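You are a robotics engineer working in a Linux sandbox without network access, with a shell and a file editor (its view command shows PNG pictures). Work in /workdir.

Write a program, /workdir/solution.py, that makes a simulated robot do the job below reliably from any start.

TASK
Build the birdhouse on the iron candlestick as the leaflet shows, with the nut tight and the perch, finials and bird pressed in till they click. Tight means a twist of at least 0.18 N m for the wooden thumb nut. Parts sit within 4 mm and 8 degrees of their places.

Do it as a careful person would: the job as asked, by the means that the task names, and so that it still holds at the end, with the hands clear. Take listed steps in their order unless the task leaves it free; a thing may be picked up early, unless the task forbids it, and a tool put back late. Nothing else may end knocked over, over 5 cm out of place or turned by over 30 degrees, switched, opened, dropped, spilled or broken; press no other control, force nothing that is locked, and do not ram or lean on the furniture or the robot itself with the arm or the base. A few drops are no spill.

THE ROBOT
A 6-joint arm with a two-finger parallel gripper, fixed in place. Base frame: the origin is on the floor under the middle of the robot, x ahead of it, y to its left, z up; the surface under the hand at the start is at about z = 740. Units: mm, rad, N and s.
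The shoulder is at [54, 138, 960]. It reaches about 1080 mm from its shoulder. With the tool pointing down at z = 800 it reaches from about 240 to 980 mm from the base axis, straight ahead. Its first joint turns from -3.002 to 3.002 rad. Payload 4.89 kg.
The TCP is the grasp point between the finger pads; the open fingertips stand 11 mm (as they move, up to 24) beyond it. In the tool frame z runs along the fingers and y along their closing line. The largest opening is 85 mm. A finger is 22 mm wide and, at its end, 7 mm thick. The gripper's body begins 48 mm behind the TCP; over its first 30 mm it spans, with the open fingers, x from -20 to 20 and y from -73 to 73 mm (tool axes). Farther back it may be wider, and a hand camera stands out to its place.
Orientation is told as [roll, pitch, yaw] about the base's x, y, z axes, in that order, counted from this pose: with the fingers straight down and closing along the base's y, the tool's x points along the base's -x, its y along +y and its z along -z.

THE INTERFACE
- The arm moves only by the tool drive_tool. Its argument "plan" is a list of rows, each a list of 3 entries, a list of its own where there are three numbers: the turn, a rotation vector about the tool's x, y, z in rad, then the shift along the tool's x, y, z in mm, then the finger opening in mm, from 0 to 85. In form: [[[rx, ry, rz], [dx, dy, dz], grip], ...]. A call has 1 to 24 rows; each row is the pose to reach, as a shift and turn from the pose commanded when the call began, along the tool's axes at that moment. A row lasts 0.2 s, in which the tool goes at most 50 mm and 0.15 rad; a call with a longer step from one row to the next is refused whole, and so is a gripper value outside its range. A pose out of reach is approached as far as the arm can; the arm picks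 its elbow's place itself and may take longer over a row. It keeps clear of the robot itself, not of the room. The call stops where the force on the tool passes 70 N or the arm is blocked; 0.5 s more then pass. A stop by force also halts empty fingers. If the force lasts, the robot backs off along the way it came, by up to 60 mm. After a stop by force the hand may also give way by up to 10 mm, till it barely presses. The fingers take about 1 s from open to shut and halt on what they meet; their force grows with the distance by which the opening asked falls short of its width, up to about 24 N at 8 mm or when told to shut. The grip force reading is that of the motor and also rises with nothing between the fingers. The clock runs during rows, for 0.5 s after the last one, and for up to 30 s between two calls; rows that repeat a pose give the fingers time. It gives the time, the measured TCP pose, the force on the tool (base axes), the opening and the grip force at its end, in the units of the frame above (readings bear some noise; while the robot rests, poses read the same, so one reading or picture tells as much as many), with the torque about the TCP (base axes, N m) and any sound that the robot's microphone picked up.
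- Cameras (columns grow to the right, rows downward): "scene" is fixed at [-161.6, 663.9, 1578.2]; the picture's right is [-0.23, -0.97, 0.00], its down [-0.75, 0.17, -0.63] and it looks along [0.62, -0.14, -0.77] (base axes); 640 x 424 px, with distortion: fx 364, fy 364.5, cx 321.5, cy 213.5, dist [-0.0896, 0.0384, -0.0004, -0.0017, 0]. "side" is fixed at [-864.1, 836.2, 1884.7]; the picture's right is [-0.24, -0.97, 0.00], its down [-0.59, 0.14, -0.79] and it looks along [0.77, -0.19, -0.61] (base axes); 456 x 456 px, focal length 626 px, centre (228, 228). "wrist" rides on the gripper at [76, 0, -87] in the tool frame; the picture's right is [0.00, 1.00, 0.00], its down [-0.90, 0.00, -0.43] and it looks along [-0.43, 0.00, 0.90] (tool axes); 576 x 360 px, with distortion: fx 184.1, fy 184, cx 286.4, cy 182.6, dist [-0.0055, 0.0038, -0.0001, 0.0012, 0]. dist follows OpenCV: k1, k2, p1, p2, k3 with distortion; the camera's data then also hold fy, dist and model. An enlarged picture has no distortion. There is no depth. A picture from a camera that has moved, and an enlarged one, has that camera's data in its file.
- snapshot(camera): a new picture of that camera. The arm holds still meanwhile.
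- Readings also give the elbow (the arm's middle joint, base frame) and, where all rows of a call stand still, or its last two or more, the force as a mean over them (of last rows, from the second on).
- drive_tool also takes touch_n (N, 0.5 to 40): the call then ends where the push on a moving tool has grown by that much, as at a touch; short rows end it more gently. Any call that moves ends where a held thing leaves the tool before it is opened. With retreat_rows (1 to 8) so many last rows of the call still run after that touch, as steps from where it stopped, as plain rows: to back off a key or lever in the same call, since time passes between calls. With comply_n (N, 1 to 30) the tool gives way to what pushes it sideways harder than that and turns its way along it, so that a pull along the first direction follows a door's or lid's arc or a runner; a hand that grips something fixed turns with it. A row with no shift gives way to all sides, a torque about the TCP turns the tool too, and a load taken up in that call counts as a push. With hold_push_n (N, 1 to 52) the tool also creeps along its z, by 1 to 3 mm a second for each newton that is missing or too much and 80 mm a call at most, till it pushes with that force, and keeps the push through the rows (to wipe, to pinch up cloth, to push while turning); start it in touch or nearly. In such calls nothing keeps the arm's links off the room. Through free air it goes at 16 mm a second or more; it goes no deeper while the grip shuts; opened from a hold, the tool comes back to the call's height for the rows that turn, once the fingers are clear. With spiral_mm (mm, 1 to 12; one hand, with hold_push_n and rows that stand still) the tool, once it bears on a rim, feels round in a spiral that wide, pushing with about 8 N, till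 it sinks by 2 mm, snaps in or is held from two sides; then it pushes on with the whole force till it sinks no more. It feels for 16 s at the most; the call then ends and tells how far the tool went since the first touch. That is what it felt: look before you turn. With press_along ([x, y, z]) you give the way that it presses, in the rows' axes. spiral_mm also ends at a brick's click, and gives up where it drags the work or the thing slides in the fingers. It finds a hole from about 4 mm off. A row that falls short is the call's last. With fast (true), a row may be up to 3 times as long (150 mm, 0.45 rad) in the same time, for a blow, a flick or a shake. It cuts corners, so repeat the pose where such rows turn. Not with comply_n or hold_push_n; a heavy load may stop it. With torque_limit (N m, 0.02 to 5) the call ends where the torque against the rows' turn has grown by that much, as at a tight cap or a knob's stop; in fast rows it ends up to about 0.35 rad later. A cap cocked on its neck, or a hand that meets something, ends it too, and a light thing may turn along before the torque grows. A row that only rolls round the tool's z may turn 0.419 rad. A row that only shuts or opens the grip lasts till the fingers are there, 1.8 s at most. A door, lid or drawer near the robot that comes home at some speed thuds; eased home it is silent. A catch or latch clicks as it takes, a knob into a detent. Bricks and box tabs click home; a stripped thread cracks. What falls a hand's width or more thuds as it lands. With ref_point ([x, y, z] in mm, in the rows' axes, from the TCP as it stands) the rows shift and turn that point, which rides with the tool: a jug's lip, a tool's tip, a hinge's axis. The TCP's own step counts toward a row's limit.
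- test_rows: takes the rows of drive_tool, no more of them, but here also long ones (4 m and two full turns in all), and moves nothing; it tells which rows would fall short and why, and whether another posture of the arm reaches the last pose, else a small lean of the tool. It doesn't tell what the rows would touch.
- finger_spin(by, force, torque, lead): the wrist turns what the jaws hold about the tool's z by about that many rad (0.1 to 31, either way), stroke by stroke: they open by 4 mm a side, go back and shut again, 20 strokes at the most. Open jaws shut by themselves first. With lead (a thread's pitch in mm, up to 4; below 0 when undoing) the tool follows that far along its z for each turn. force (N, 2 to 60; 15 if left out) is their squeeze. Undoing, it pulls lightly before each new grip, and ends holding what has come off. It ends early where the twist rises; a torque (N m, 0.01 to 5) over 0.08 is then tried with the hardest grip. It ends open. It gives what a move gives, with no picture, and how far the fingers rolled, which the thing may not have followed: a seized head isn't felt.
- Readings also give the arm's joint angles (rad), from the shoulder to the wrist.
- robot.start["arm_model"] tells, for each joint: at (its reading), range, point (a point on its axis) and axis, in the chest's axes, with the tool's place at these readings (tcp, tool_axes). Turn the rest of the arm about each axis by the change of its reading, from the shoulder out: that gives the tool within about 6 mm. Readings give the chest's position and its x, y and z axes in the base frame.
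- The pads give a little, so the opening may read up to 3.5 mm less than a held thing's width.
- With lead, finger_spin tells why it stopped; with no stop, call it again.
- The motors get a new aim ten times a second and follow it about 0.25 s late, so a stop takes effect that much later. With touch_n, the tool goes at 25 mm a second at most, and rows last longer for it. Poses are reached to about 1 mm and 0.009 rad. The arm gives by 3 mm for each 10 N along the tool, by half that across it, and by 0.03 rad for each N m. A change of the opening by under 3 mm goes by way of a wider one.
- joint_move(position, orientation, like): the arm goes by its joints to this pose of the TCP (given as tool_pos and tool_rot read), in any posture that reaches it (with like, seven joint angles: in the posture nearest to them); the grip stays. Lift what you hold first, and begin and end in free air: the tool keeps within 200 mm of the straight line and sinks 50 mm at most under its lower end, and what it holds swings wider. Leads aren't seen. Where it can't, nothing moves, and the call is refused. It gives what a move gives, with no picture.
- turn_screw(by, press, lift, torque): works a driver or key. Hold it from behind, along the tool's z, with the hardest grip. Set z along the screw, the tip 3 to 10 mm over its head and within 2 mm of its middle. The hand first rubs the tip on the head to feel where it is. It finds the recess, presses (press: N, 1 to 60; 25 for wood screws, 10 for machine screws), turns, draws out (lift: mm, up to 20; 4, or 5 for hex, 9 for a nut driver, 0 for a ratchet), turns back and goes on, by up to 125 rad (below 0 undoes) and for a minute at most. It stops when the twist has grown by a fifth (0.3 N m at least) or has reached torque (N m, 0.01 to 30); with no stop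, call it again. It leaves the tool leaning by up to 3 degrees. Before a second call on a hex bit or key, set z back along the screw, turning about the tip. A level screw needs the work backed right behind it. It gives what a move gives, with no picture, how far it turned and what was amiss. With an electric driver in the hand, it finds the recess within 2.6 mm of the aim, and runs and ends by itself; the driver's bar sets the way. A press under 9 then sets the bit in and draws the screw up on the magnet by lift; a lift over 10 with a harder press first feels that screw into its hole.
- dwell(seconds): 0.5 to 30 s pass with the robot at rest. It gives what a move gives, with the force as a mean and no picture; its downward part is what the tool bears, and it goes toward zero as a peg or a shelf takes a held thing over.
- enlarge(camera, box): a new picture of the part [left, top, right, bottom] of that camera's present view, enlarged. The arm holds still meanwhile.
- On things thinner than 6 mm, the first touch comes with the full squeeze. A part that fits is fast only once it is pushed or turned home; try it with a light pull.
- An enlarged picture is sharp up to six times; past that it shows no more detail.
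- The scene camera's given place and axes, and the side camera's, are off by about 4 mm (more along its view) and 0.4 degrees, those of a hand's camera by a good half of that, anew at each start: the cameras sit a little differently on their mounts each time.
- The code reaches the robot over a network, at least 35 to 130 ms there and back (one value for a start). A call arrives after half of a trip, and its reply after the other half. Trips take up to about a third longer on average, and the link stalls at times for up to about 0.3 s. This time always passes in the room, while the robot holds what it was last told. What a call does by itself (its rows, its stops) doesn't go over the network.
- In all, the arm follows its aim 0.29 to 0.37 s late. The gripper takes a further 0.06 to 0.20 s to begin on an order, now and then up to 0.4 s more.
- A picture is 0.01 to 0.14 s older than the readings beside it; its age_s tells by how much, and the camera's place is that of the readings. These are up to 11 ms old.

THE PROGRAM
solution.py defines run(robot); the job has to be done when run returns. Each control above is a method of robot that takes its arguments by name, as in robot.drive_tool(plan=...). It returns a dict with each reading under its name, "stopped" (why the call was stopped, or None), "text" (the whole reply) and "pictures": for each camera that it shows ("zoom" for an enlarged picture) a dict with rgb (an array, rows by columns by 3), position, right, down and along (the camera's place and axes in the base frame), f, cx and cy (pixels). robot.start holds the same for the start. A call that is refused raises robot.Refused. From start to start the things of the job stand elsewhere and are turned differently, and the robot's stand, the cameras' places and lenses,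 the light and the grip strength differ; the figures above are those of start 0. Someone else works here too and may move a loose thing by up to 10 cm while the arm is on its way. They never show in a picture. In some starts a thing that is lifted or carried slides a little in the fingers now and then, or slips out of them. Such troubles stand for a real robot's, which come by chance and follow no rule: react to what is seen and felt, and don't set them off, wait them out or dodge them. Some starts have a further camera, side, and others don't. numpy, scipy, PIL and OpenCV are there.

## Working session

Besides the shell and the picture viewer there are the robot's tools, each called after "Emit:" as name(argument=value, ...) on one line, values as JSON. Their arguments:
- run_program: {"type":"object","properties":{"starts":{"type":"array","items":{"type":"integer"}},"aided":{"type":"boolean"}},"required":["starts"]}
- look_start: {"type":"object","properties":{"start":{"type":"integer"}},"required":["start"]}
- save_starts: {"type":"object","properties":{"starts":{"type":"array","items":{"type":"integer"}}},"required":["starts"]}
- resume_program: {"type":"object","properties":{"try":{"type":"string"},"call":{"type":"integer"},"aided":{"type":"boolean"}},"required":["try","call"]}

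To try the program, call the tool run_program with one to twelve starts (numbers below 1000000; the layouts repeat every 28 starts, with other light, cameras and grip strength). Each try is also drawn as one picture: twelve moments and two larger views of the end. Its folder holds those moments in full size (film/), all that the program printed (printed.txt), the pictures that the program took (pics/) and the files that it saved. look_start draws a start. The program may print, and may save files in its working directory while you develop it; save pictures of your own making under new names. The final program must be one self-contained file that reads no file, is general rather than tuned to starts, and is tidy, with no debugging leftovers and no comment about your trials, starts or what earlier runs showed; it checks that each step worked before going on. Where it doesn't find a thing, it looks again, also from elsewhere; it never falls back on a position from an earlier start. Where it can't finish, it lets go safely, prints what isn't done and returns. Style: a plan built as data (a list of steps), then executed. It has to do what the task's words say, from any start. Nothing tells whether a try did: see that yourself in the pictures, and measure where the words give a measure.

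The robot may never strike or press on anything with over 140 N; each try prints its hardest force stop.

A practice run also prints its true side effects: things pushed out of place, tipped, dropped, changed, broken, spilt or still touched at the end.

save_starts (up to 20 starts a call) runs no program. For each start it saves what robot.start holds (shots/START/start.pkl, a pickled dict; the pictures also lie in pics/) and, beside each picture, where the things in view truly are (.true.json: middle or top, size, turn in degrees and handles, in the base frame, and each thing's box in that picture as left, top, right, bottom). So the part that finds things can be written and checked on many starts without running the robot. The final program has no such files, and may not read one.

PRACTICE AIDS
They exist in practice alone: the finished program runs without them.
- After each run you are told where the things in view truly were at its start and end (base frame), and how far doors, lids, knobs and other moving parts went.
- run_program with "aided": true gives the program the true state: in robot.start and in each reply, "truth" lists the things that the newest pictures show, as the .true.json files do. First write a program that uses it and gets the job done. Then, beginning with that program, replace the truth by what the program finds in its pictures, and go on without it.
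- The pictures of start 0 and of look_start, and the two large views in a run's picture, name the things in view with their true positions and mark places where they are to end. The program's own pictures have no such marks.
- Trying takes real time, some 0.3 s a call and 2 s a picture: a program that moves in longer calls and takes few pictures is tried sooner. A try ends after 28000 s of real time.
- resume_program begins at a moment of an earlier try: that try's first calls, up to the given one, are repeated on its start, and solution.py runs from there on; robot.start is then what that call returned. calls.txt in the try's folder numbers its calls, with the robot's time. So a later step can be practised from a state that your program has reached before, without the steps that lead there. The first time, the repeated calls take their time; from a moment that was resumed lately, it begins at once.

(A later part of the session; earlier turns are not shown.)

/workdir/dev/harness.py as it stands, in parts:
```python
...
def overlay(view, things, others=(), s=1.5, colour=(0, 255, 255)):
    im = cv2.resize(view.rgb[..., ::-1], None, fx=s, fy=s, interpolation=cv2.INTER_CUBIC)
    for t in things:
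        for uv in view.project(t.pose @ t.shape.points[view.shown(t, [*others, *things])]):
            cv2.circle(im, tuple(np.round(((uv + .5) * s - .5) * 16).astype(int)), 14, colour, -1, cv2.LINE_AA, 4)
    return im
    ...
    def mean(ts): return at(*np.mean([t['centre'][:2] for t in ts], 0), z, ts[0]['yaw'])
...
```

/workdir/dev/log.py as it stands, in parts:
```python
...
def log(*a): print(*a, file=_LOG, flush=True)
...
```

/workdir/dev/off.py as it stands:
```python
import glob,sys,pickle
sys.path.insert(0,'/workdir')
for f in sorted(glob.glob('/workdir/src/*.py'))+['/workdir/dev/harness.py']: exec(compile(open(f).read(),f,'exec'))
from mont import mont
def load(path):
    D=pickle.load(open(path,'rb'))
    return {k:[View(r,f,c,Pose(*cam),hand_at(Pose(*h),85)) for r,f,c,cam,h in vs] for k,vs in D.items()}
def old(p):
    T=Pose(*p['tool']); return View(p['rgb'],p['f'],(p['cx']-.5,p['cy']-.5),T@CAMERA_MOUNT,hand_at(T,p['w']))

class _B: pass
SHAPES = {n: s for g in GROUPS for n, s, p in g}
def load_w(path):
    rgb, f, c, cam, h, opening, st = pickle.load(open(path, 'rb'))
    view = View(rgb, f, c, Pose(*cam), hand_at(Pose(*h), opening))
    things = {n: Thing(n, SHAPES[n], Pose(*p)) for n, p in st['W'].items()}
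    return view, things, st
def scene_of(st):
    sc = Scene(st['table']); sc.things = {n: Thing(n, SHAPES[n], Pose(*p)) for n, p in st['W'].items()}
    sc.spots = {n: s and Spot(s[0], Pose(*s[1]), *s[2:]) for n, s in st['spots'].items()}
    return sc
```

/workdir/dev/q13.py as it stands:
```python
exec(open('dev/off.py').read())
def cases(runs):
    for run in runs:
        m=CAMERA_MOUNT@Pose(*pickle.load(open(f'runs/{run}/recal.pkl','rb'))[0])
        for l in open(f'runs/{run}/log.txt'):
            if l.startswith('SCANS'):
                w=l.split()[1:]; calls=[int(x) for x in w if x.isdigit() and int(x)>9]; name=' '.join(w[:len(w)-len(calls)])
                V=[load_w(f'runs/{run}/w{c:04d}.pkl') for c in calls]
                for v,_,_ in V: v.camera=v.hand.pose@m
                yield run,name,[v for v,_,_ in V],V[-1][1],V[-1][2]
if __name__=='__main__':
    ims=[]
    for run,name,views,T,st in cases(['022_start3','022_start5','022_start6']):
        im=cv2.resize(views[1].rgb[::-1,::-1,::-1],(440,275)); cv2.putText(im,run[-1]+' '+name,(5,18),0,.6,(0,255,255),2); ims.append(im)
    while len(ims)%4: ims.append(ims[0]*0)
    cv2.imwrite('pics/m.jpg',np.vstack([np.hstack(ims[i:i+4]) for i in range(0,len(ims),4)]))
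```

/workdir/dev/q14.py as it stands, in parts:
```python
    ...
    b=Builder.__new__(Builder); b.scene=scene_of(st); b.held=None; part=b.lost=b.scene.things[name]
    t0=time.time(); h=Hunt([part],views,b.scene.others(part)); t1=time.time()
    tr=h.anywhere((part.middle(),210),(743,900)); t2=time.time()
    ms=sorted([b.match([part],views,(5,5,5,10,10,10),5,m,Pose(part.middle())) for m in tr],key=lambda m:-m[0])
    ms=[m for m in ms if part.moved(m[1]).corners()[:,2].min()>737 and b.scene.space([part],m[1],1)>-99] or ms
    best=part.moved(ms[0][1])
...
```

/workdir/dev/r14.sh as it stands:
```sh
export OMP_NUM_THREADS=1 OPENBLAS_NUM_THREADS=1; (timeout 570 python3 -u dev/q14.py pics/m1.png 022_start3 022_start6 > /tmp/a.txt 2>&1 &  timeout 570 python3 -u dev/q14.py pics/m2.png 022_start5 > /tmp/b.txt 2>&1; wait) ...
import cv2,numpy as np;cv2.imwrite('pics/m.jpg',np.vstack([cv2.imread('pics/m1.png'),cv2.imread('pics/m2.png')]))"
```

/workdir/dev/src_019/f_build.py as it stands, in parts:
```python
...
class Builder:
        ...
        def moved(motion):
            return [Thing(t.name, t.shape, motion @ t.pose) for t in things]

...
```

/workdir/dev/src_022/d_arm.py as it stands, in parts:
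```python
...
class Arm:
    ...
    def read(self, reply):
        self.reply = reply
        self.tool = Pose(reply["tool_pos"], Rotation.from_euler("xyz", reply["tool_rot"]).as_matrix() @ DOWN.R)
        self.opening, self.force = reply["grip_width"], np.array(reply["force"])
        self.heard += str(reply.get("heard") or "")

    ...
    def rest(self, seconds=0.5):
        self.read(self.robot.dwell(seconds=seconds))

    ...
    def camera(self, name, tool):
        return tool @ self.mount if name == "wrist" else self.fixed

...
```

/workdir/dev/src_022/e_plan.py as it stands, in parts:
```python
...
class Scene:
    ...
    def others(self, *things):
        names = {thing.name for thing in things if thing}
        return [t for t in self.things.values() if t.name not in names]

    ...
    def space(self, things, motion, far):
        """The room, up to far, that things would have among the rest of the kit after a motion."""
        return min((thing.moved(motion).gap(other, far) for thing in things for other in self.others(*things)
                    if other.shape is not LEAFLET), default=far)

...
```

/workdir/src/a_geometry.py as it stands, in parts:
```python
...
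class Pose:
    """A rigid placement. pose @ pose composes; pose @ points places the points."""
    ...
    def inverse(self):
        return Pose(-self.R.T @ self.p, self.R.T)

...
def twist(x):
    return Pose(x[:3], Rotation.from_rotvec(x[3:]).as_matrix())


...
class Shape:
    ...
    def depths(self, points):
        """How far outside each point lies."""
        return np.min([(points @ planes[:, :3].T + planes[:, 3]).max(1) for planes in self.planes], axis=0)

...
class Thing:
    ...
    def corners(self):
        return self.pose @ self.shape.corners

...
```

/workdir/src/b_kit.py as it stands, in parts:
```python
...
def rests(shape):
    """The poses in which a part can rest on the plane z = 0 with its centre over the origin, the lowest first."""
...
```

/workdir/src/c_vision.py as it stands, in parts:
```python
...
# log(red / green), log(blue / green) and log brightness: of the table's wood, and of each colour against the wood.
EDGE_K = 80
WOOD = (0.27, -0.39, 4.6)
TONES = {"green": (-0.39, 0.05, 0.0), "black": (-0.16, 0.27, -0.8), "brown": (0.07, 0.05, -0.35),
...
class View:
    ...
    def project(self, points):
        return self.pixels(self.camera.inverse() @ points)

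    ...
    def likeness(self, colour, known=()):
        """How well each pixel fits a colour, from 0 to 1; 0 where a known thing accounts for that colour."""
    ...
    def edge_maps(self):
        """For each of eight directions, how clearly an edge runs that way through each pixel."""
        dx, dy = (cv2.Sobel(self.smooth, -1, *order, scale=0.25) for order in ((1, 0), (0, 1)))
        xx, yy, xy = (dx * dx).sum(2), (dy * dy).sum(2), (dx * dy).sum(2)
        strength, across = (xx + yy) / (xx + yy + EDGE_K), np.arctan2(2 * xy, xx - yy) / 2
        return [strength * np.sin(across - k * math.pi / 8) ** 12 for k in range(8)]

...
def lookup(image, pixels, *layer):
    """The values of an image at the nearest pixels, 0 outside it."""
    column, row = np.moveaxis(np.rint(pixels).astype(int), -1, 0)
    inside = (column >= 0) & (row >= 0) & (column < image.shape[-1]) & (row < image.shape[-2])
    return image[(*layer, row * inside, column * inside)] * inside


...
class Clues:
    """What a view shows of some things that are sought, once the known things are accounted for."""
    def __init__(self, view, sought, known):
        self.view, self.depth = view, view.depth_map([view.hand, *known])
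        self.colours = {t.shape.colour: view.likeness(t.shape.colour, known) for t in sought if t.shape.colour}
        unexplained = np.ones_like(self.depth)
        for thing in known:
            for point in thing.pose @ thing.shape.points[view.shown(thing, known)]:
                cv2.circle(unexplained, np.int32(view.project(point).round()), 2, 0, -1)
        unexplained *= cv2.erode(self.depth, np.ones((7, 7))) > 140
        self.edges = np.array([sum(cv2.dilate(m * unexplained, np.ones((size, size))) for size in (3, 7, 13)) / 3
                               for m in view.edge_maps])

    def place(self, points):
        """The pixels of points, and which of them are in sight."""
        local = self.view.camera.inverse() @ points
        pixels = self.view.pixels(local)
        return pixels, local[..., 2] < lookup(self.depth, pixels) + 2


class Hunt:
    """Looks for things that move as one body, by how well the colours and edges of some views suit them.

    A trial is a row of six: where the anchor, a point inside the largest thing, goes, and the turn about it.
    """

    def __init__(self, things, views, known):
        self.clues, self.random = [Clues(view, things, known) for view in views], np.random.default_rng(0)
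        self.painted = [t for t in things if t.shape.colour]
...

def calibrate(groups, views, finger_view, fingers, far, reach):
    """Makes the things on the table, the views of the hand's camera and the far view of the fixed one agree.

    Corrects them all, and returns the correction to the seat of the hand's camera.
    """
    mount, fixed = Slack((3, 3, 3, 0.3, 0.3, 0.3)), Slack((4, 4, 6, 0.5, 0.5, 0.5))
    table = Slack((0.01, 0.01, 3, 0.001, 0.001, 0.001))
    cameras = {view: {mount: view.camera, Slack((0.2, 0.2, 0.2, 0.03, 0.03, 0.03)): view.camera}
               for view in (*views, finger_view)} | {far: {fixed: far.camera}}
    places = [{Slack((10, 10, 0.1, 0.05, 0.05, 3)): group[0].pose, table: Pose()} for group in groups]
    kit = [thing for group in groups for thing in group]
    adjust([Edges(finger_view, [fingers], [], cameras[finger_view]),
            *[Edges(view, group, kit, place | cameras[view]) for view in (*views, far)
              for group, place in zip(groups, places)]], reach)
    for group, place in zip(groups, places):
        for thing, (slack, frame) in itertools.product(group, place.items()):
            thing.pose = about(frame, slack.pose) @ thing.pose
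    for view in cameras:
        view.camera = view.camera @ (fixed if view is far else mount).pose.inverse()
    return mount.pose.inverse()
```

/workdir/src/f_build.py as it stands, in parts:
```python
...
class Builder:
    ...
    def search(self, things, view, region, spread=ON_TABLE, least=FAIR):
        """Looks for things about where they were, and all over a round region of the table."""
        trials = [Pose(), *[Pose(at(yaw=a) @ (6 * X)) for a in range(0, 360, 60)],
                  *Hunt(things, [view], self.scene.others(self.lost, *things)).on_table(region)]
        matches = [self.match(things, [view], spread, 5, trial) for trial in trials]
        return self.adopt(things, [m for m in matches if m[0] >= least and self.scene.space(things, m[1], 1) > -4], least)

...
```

```bash
cd /workdir && python3 - <<'E'
p='src/c_vision.py'; s=open(p).read()
a=s.index('class Hunt:'); b=s.index('def calibrate(')
s=s[:a]+'''def buried(points, things, table):
    """Which points lie well inside one of the things or under the table's top."""
    inside = points[..., 2] < table - 2
    for thing in things:
        local = thing.pose.inverse() @ points
        near = ((local > thing.shape.low) & (local < thing.shape.high)).all(-1)
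        inside[near] |= thing.shape.depths(local[near]) < -2
    return inside


class Hunt:
    """Looks for things that move as one body, by how well the colours and edges of some views suit them.

    A trial is a row of six: where the anchor, a point inside the largest thing, goes, and the turn about it.
    """

    def __init__(self, things, views, known, table):
        self.clues, self.known, self.table = [Clues(view, things, known) for view in views], known, table
        self.random, self.painted = np.random.default_rng(0), [t for t in things if t.shape.colour]
        key = self.key = max(self.painted, key=lambda t: t.shape.radius)
        self.anchor = key.pose @ min(key.shape.inner, key=lambda point: math.dist(point, key.shape.middle))
        self.step = np.clip(key.shape.radius / 8, 4, 16)
        edges = np.concatenate([np.c_[t.pose @ t.shape.points - self.anchor, t.shape.tangent @ t.pose.R.T,
                                      t.shape.left @ t.pose.R.T, t.shape.right @ t.pose.R.T, t.shape.sharp]
                                for t in things])
        share = np.concatenate([t.shape.weight * (1 if t.shape.colour else 0.3) for t in things])
        self.edges = np.split(self.random.choice(edges, 400, p=share / share.sum()), [3, 6, 9, 12], 1)

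    def rate(self, trials, with_edges):
        spin, spots = Rotation.from_rotvec(-trials[:, 3:]).as_matrix(), trials[:, None, :3]
        inner = {thing: spots + (thing.pose @ thing.shape.inner - self.anchor) @ spin for thing in self.painted}
        colour, edge = np.zeros((2, 2, len(trials)))
        for clues, thing in itertools.product(self.clues, self.painted):
            pixels, seen = clues.place(inner[thing])
            colour += (lookup(clues.colours[thing.shape.colour], pixels) * seen).sum(1), seen.sum(1) + 10
        score = colour[0] / colour[1] * (buried(inner[self.key][:, :20], self.known, self.table).mean(1) < 0.33)
        if not with_edges:
            return score
        points, tangent, left, right = (vectors @ spin for vectors in self.edges[:4])
        points += spots
        for clues in self.clues:
            a, b = (np.einsum("ijk,ijk->ij", clues.view.camera.p - points, side) > 0 for side in (left, right))
            pixels, seen = clues.place(points)
            seen &= (a != b) | ((self.edges[4].T > 0) & a & b)
            dx, dy = np.moveaxis(clues.view.project(points + tangent) - pixels, 2, 0)
            layer = np.rint(np.arctan2(dy, dx) * 8 / np.pi).astype(int) % 8
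            edge += (lookup(clues.edges, pixels, layer) * seen).sum(1), seen.sum(1) + 10
        return score * edge[0] / edge[1]

    def best(self, trials, count, apart=0.0, with_edges=True):
        """The best trials, so many steps apart."""
        scores = [self.rate(chunk, with_edges) for chunk in np.array_split(trials, 1 + len(trials) // 500)]
        trials, chosen = trials[np.argsort(-np.concatenate(scores))], []
        turns = Rotation.from_rotvec(trials[:, 3:]).as_quat()
        while apart and len(trials) and len(chosen) < count:
            chosen.append(trials[0])
            keep = ((abs(trials - trials[0])[:, :3].max(1) > apart * self.step)
                    | (abs(turns @ turns[0]) < math.cos(math.radians(apart * 5))))
            trials, turns = trials[keep], turns[keep]
        return np.array(chosen or trials[:count])

    def improve(self, trials, freedom, scatters, count):
        """Scatters the best trials again and again, along and about the axes that are free."""
        for scatter in scatters:
            trials = self.best(trials, 60, 1 + 2 * scatter)
            more = np.tile(trials, (30, 1))
            noise = self.random.normal(0, scatter, more.shape) * freedom * np.repeat([self.step, 0.17], 3)
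            turns = Rotation.from_rotvec(noise[:, 3:]) * Rotation.from_rotvec(more[:, 3:])
            trials = np.r_[trials, np.c_[more[:, :3] + noise[:, :3], turns.as_rotvec()]]
        return self.best(trials, count, 2)

    def motions(self, trials):
        return [twist(trial) @ Pose(-self.anchor) for trial in trials]

    @staticmethod
    def grid(region, heights, step):
        middle, radius = region
        steps = np.arange(-radius, radius, step)
        points = np.stack(np.meshgrid(steps, steps, heights), axis=-1).reshape(-1, 3)
        return points[np.hypot(*points.T[:2]) < radius] + [middle[0], middle[1], 0]

    def on_table(self, region):
        """The likeliest motions that slide and turn the things over a round region of the table: (middle, radius)."""
        clues, spots = self.clues[0], self.grid(region, self.anchor[2:], self.step)
        view, colour = clues.view, clues.colours[self.key.shape.colour]
        size = (round(4 * self.key.shape.radius * view.focal / (view.camera.p[2] - self.anchor[2])),) * 2
        contrast = (colour - cv2.blur(colour, size)) * (cv2.blur(view.likeness("wood"), size) > 0.05)
        pixels, seen = clues.place(spots)
        merit = seen * lookup(contrast, pixels)
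        spots = spots[np.argsort(-merit)[:min(1500, (merit > 0.15).sum())]]
        if not len(spots):
            return []
        turned = [np.c_[spots, np.tile(yaw * Z, (len(spots), 1))] for yaw in np.radians(range(0, 360, 10))]
        trials = np.concatenate([self.best(group, 200, with_edges=False) for group in turned])
        return self.motions(self.improve(trials, (1, 1, 0, 0, 0, 1), (0.7, 0.4, 0.2), 6))

    def anywhere(self, region, top):
        """The likeliest motions that leave a single part in any attitude over a round region, up to a height."""
        shape, step, random, count = self.key.shape, self.step, self.random, 5000
        spots = self.grid(region, np.arange(self.table + 3, top, 1.5 * step), 1.5 * step)
        spots, trials = spots[~buried(spots, self.known, self.table)], []
        merit = np.zeros(len(spots))
        for clues in self.clues:
            width = shape.radius * clues.view.focal / math.dist(clues.view.camera.p, spots.mean(0))
            clue = (cv2.GaussianBlur(clues.colours[shape.colour], (0, 0), width / 6)
                    * cv2.GaussianBlur(clues.edges.max(0), (0, 0), width / 3))
            pixels, seen = clues.place(spots)
            merit += np.log(np.where(seen, lookup(clue, pixels) + 0.01, 0.04))
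        spots, own = spots[np.argsort(-merit)[:5000]], Rotation.from_matrix(self.key.pose.R)
        lying = Rotation.from_matrix([rest.R for rest in rests(shape)]) * own.inv()
        while len(spots) and len(trials) < 6:
            near = np.linalg.norm(spots - spots[0], axis=1) < shape.radius
            yaws = Rotation.from_rotvec(random.uniform(0, 2 * np.pi, (count, 1)) * Z)
            turns = np.r_[(yaws * lying[random.integers(len(lying), size=count)]).as_rotvec(),
                          Rotation.from_quat(random.normal(size=(count, 4))).as_rotvec()]
            places = random.choice(spots[near][:40], 2 * count) + random.normal(0, step / 2, (2 * count, 3))
            trials.append(self.best(np.c_[places, turns], 2000, with_edges=False))
            spots = spots[~near]
        flips = own * Rotation.from_euler("xy", list(itertools.product((0, 180), range(0, 360, 15))), True) * own.inv()
        trials = [np.c_[np.tile(trial[:3], (len(flips), 1)), (Rotation.from_rotvec(trial[3:]) * flips).as_rotvec()]
                  for trial in self.improve(np.concatenate(trials), 1, (1, 0.7, 0.5), 12)]
        return self.motions(self.improve(np.concatenate(trials), 1, (0.8, 0.6, 0.4, 0.3, 0.2), 30))


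'''+s[b:]
s=s.replace("EDGE_K = 80\n","").replace("EDGE_K","80")
open(p,'w').write(s)
p='src/f_build.py'; s=open(p).read()
s=s.replace("*Hunt(things, [view], self.scene.others(self.lost, *things)).on_table(region)]","*Hunt(things, [view], self.scene.others(self.lost, *things), self.scene.table).on_table(region)]")
open(p,'w').write(s)
p='/workdir/dev/q14.py'; s=open(p).read()
s=s.replace("b.scene.others(part)); t1","b.scene.others(part),740); t1").replace("(743,900)","900").replace("if part.moved(m[1]).corners()[:,2].min()>737 and b.scene.space([part],m[1],1)>-99]","if buried(m[1]@part.pose@part.shape.inner,b.scene.others(part),740).mean()<.3]")
open(p,'w').write(s)
E
sh dev/r14.sh
```

```text
3 picket 1 1 7 1 s 0.90 n 2 alt [(0.73, 1, 11), (0.55, 3, 50)] low 7.5 up [ 0.32 -0.06  0.94]
3 perch 1 6 1 s 0.43 n 1 alt [(0.39, 2, 8), (0.38, 2, 8)] low 10.3 up [0.54 0.03 0.84]
3 wall 1 1 6 2 s 0.77 n 5 alt [(0.61, 7, 3), (0.56, 5, 87)] low 3.5 up [-0.01  0.01 -1.  ]
3 finial 1 1 6 1 s 0.66 n 1 alt [(0.6, 3, 165), (0.59, 2, 168)] low 11.6 up [ 0.02 -0.01  1.  ]
3 picket 4 1 5 1 s 0.92 n 2 alt [(0.79, 54, 18), (0.64, 10, 179)] low 7.8 up [ 0.3  -0.06  0.95]
3 bird 1 6 1 s 0.74 n 2 alt [(0.68, 1, 8), (0.63, 0, 12)] low 22.0 up [ 0.03 -0.99  0.17]
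3 back gable 1 6 2 s 0.36 n 1 alt [(0.34, 8, 22), (0.29, 19, 49)] low -2.7 up [ 0.06 -0.99 -0.11]
3 nut 1 5 1 s 0.84 n 20 alt [(0.63, 0, 9), (0.57, 2, 14)] low 0.3 up [-0.   -0.02  1.  ]
6 picket 1 1 6 1 s 0.92 n 5 alt [(0.69, 7, 179), (0.6, 3, 174)] low 6.6 up [0.02 0.01 1.  ]
6 perch 1 7 1 s 0.62 n 12 alt [(0.59, 2, 5), (0.59, 2, 6)] low 0.3 up [ 0.92 -0.4   0.02]
6 wall 1 1 5 1 s 0.82 n 2 alt [(0.72, 3, 1), (0.64, 5, 3)] low 2.7 up [ 0.04  0.08 -1.  ]
6 finial 1 1 6 1 s 0.49 n 1 alt [(0.47, 2, 1), (0.47, 3, 4)] low 0.0 up [-0.99  0.1   0.05]
6 picket 4 1 6 1 s 0.93 n 4 alt [(0.89, 47, 1), (0.89, 47, 2)] low 6.4 up [0.01 0.   1.  ]
6 bird 1 6 1 s 0.85 n 2 alt [(0.58, 1, 13), (0.58, 2, 12)] low 11.3 up [ 0.   -0.01  1.  ]
6 back gable 1 5 2 s 0.74 n 1 alt [(0.44, 5, 179), (0.41, 10, 134)] low -0.4 up [-0.4  -0.06  0.91]
6 nut 1 4 1 s 0.89 n 21 alt [(0.62, 1, 17), (0.56, 1, 16)] low -0.1 up [-0.    0.01  1.  ]
5 picket 1 1 7 1 s 0.92 n 6 alt [(0.7, 6, 180), (0.59, 9, 178)] low 6.6 up [-0.32  0.23  0.92]
5 perch 1 6 1 s 0.57 n 1 alt [(0.51, 3, 7), (0.48, 8, 22)] low 11.0 up [0.06 0.04 1.  ]
5 wall 1 1 6 1 s 0.67 n 1 alt [(0.66, 3, 1), (0.66, 3, 1)] low 7.2 up [-0.01 -0.02 -1.  ]
5 finial 1 1 6 1 s 0.71 n 6 alt [(0.6, 4, 33), (0.59, 3, 34)] low -0.6 up [0.11 0.99 0.03]
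5 picket 4 1 6 1 s 0.88 n 6 alt [(0.63, 4, 5), (0.59, 1, 48)] low 7.5 up [-0.29  0.24  0.93]
5 bird 1 6 1 s 0.79 n 2 alt [(0.77, 0, 7), (0.71, 4, 24)] low 21.4 up [ 0.11 -0.98  0.17]
5 back gable 1 6 2 s 0.77 n 1 alt [(0.67, 5, 180), (0.33, 47, 180)] low 11.7 up [ 0. -0.  1.]
5 nut 1 5 1 s 0.80 n 16 alt [(0.51, 2, 26), (0.5, 2, 23)] low 0.8 up [ 0.01 -0.   -1.  ]
```

```bash
cd /workdir && cat > dev/q16.py <<'E'
exec(open('dev/q13.py').read().split("if __name__")[0])
rows=[]
for run,name,views,T,st in cases(['022_start3']):
    if name not in ('perch','back gable'): continue
    part=T[name]; known=[t for t in T.values() if t is not part]
    h=Hunt([part],views,known,740)
    rows.append(np.hstack([overlay(v,known,s=1)[::-1,::-1] for v in views]))
    rows.append(np.hstack([(np.dstack([c.colours[part.shape.colour],c.edges.max(0),c.edges.max(0)])*255).astype(np.uint8)[::-1,::-1] for c in h.clues]))
cv2.imwrite('pics/m.jpg',np.vstack(rows))
E
python3 dev/q16.py
```

```text
(no output)
```

View /workdir/pics/m.jpg

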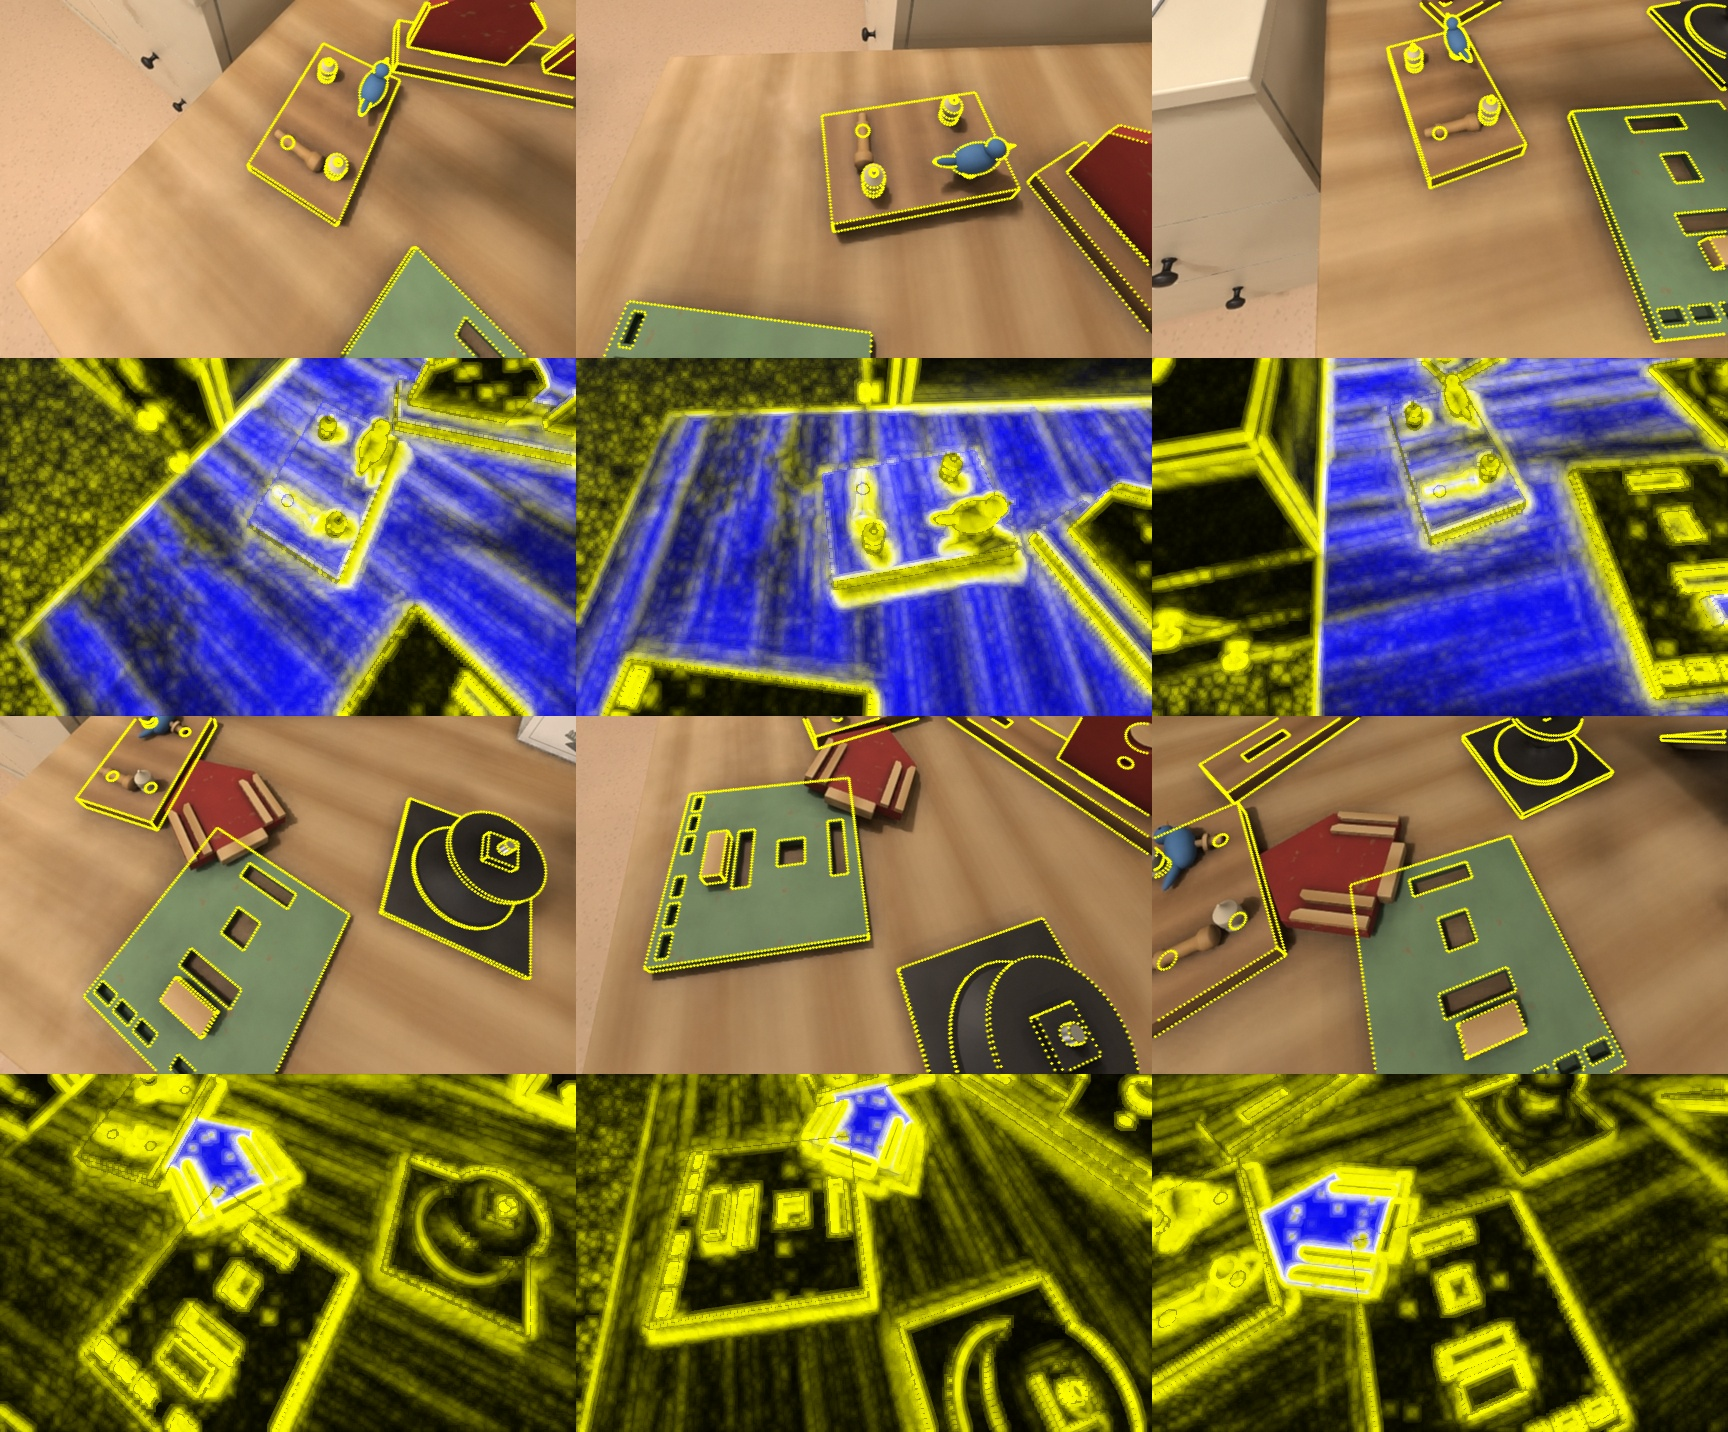

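```bash
cd /workdir && python3 - <<'E'
p='src/c_vision.py'; s=open(p).read()
s=s.replace('''        dx, dy = (cv2.Sobel(self.smooth, -1, *order, scale=0.25) for order in ((1, 0), (0, 1)))
''','''        fine = self.smooth - cv2.GaussianBlur(self.smooth, (0, 0), 2.5)
        dx, dy = (cv2.Sobel(fine, -1, *order, scale=0.25) for order in ((1, 0), (0, 1)))
''').replace("(xx + yy + 80)","(xx + yy + 50)")
s=s.replace("for size in (3, 7, 13)) / 3","for size in (3, 5, 11)) / 3")
s=s.replace("return score * edge[0] / edge[1]","return np.minimum(score, 0.45) * edge[0] / edge[1]")
open(p,'w').write(s)
E
sh dev/r14.sh
```

```text
3 picket 1 1 6 1 s 0.90 n 4 alt [(0.57, 5, 178), (0.53, 11, 179)] low 7.3 up [-0.34  0.05  0.94]
3 perch 1 6 1 s 0.46 n 3 alt [(0.44, 5, 173), (0.42, 9, 171)] low 21.0 up [-0.87  0.46  0.16]
3 wall 1 1 6 1 s 0.78 n 5 alt [(0.52, 3, 89), (0.52, 15, 23)] low 3.3 up [-0.01 -0.    1.  ]
3 finial 1 1 6 1 s 0.61 n 8 alt [(0.58, 2, 12), (0.56, 2, 7)] low 11.1 up [ 0.11 -0.02 -0.99]
3 picket 4 1 6 1 s 0.95 n 3 alt [(0.78, 53, 21), (0.77, 53, 21)] low 6.7 up [ 0.33 -0.04  0.94]
3 bird 1 5 1 s 0.75 n 3 alt [(0.61, 3, 14), (0.61, 2, 15)] low 22.1 up [ 0.02 -0.99  0.16]
3 back gable 1 6 2 s 0.65 n 1 alt [(0.37, 6, 33), (0.34, 8, 170)] low -1.3 up [ 0.12  0.99 -0.12]
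3 nut 1 5 1 s 0.85 n 19 alt [(0.56, 3, 15), (0.54, 2, 13)] low 0.2 up [ 0.01 -0.02  1.  ]
6 picket 1 1 6 1 s 0.92 n 2 alt [(0.87, 1, 6), (0.87, 1, 6)] low 6.5 up [0.03 0.02 1.  ]
6 perch 1 6 1 s 0.63 n 15 alt [(0.57, 2, 7), (0.56, 1, 6)] low 0.4 up [-0.7  -0.72  0.03]
6 wall 1 1 6 1 s 0.80 n 2 alt [(0.75, 2, 3), (0.68, 5, 3)] low 3.7 up [ 0.03 -0.09  1.  ]
6 finial 1 1 5 1 s 0.49 n 6 alt [(0.48, 2, 2), (0.48, 3, 2)] low -0.1 up [0.4  0.91 0.05]
6 picket 4 1 5 1 s 0.94 n 5 alt [(0.89, 47, 1), (0.89, 47, 1)] low 6.2 up [0.01 0.   1.  ]
6 bird 1 5 1 s 0.84 n 2 alt [(0.5, 10, 25), (0.45, 2, 26)] low 11.4 up [-0.   -0.02  1.  ]
6 back gable 1 5 2 s 0.74 n 1 alt [(0.41, 10, 134), (0.32, 3, 176)] low -0.4 up [-0.4  -0.06  0.91]
6 nut 1 5 1 s 0.89 n 24 alt [(0.59, 1, 19), (0.59, 1, 17)] low -0.2 up [0.01 0.01 1.  ]
5 picket 1 1 6 1 s 0.92 n 5 alt [(0.71, 6, 180), (0.7, 7, 179)] low 6.6 up [ 0.31 -0.24  0.92]
5 perch 1 6 1 s 0.58 n 6 alt [(0.58, 2, 4), (0.56, 3, 7)] low 11.4 up [-0.02 -0.07  1.  ]
5 wall 1 1 6 1 s 0.66 n 4 alt [(0.66, 2, 3), (0.66, 4, 1)] low 3.6 up [-0.02 -0.01 -1.  ]
5 finial 1 1 5 1 s 0.72 n 13 alt [(0.63, 1, 9), (0.62, 0, 8)] low -0.8 up [0.57 0.82 0.02]
5 picket 4 1 5 1 s 0.90 n 6 alt [(0.68, 4, 178), (0.61, 5, 178)] low 7.0 up [ 0.29 -0.27  0.92]
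5 bird 1 6 2 s 0.79 n 1 alt [(0.74, 1, 6), (0.73, 2, 14)] low 21.8 up [ 0.04 -0.98  0.21]
5 back gable 1 6 2 s 0.77 n 1 alt [(0.5, 2, 180), (0.32, 22, 45)] low 11.7 up [0. 0. 1.]
5 nut 1 5 1 s 0.80 n 12 alt [(0.76, 1, 177), (0.73, 1, 177)] low 0.8 up [ 0.  0. -1.]
```

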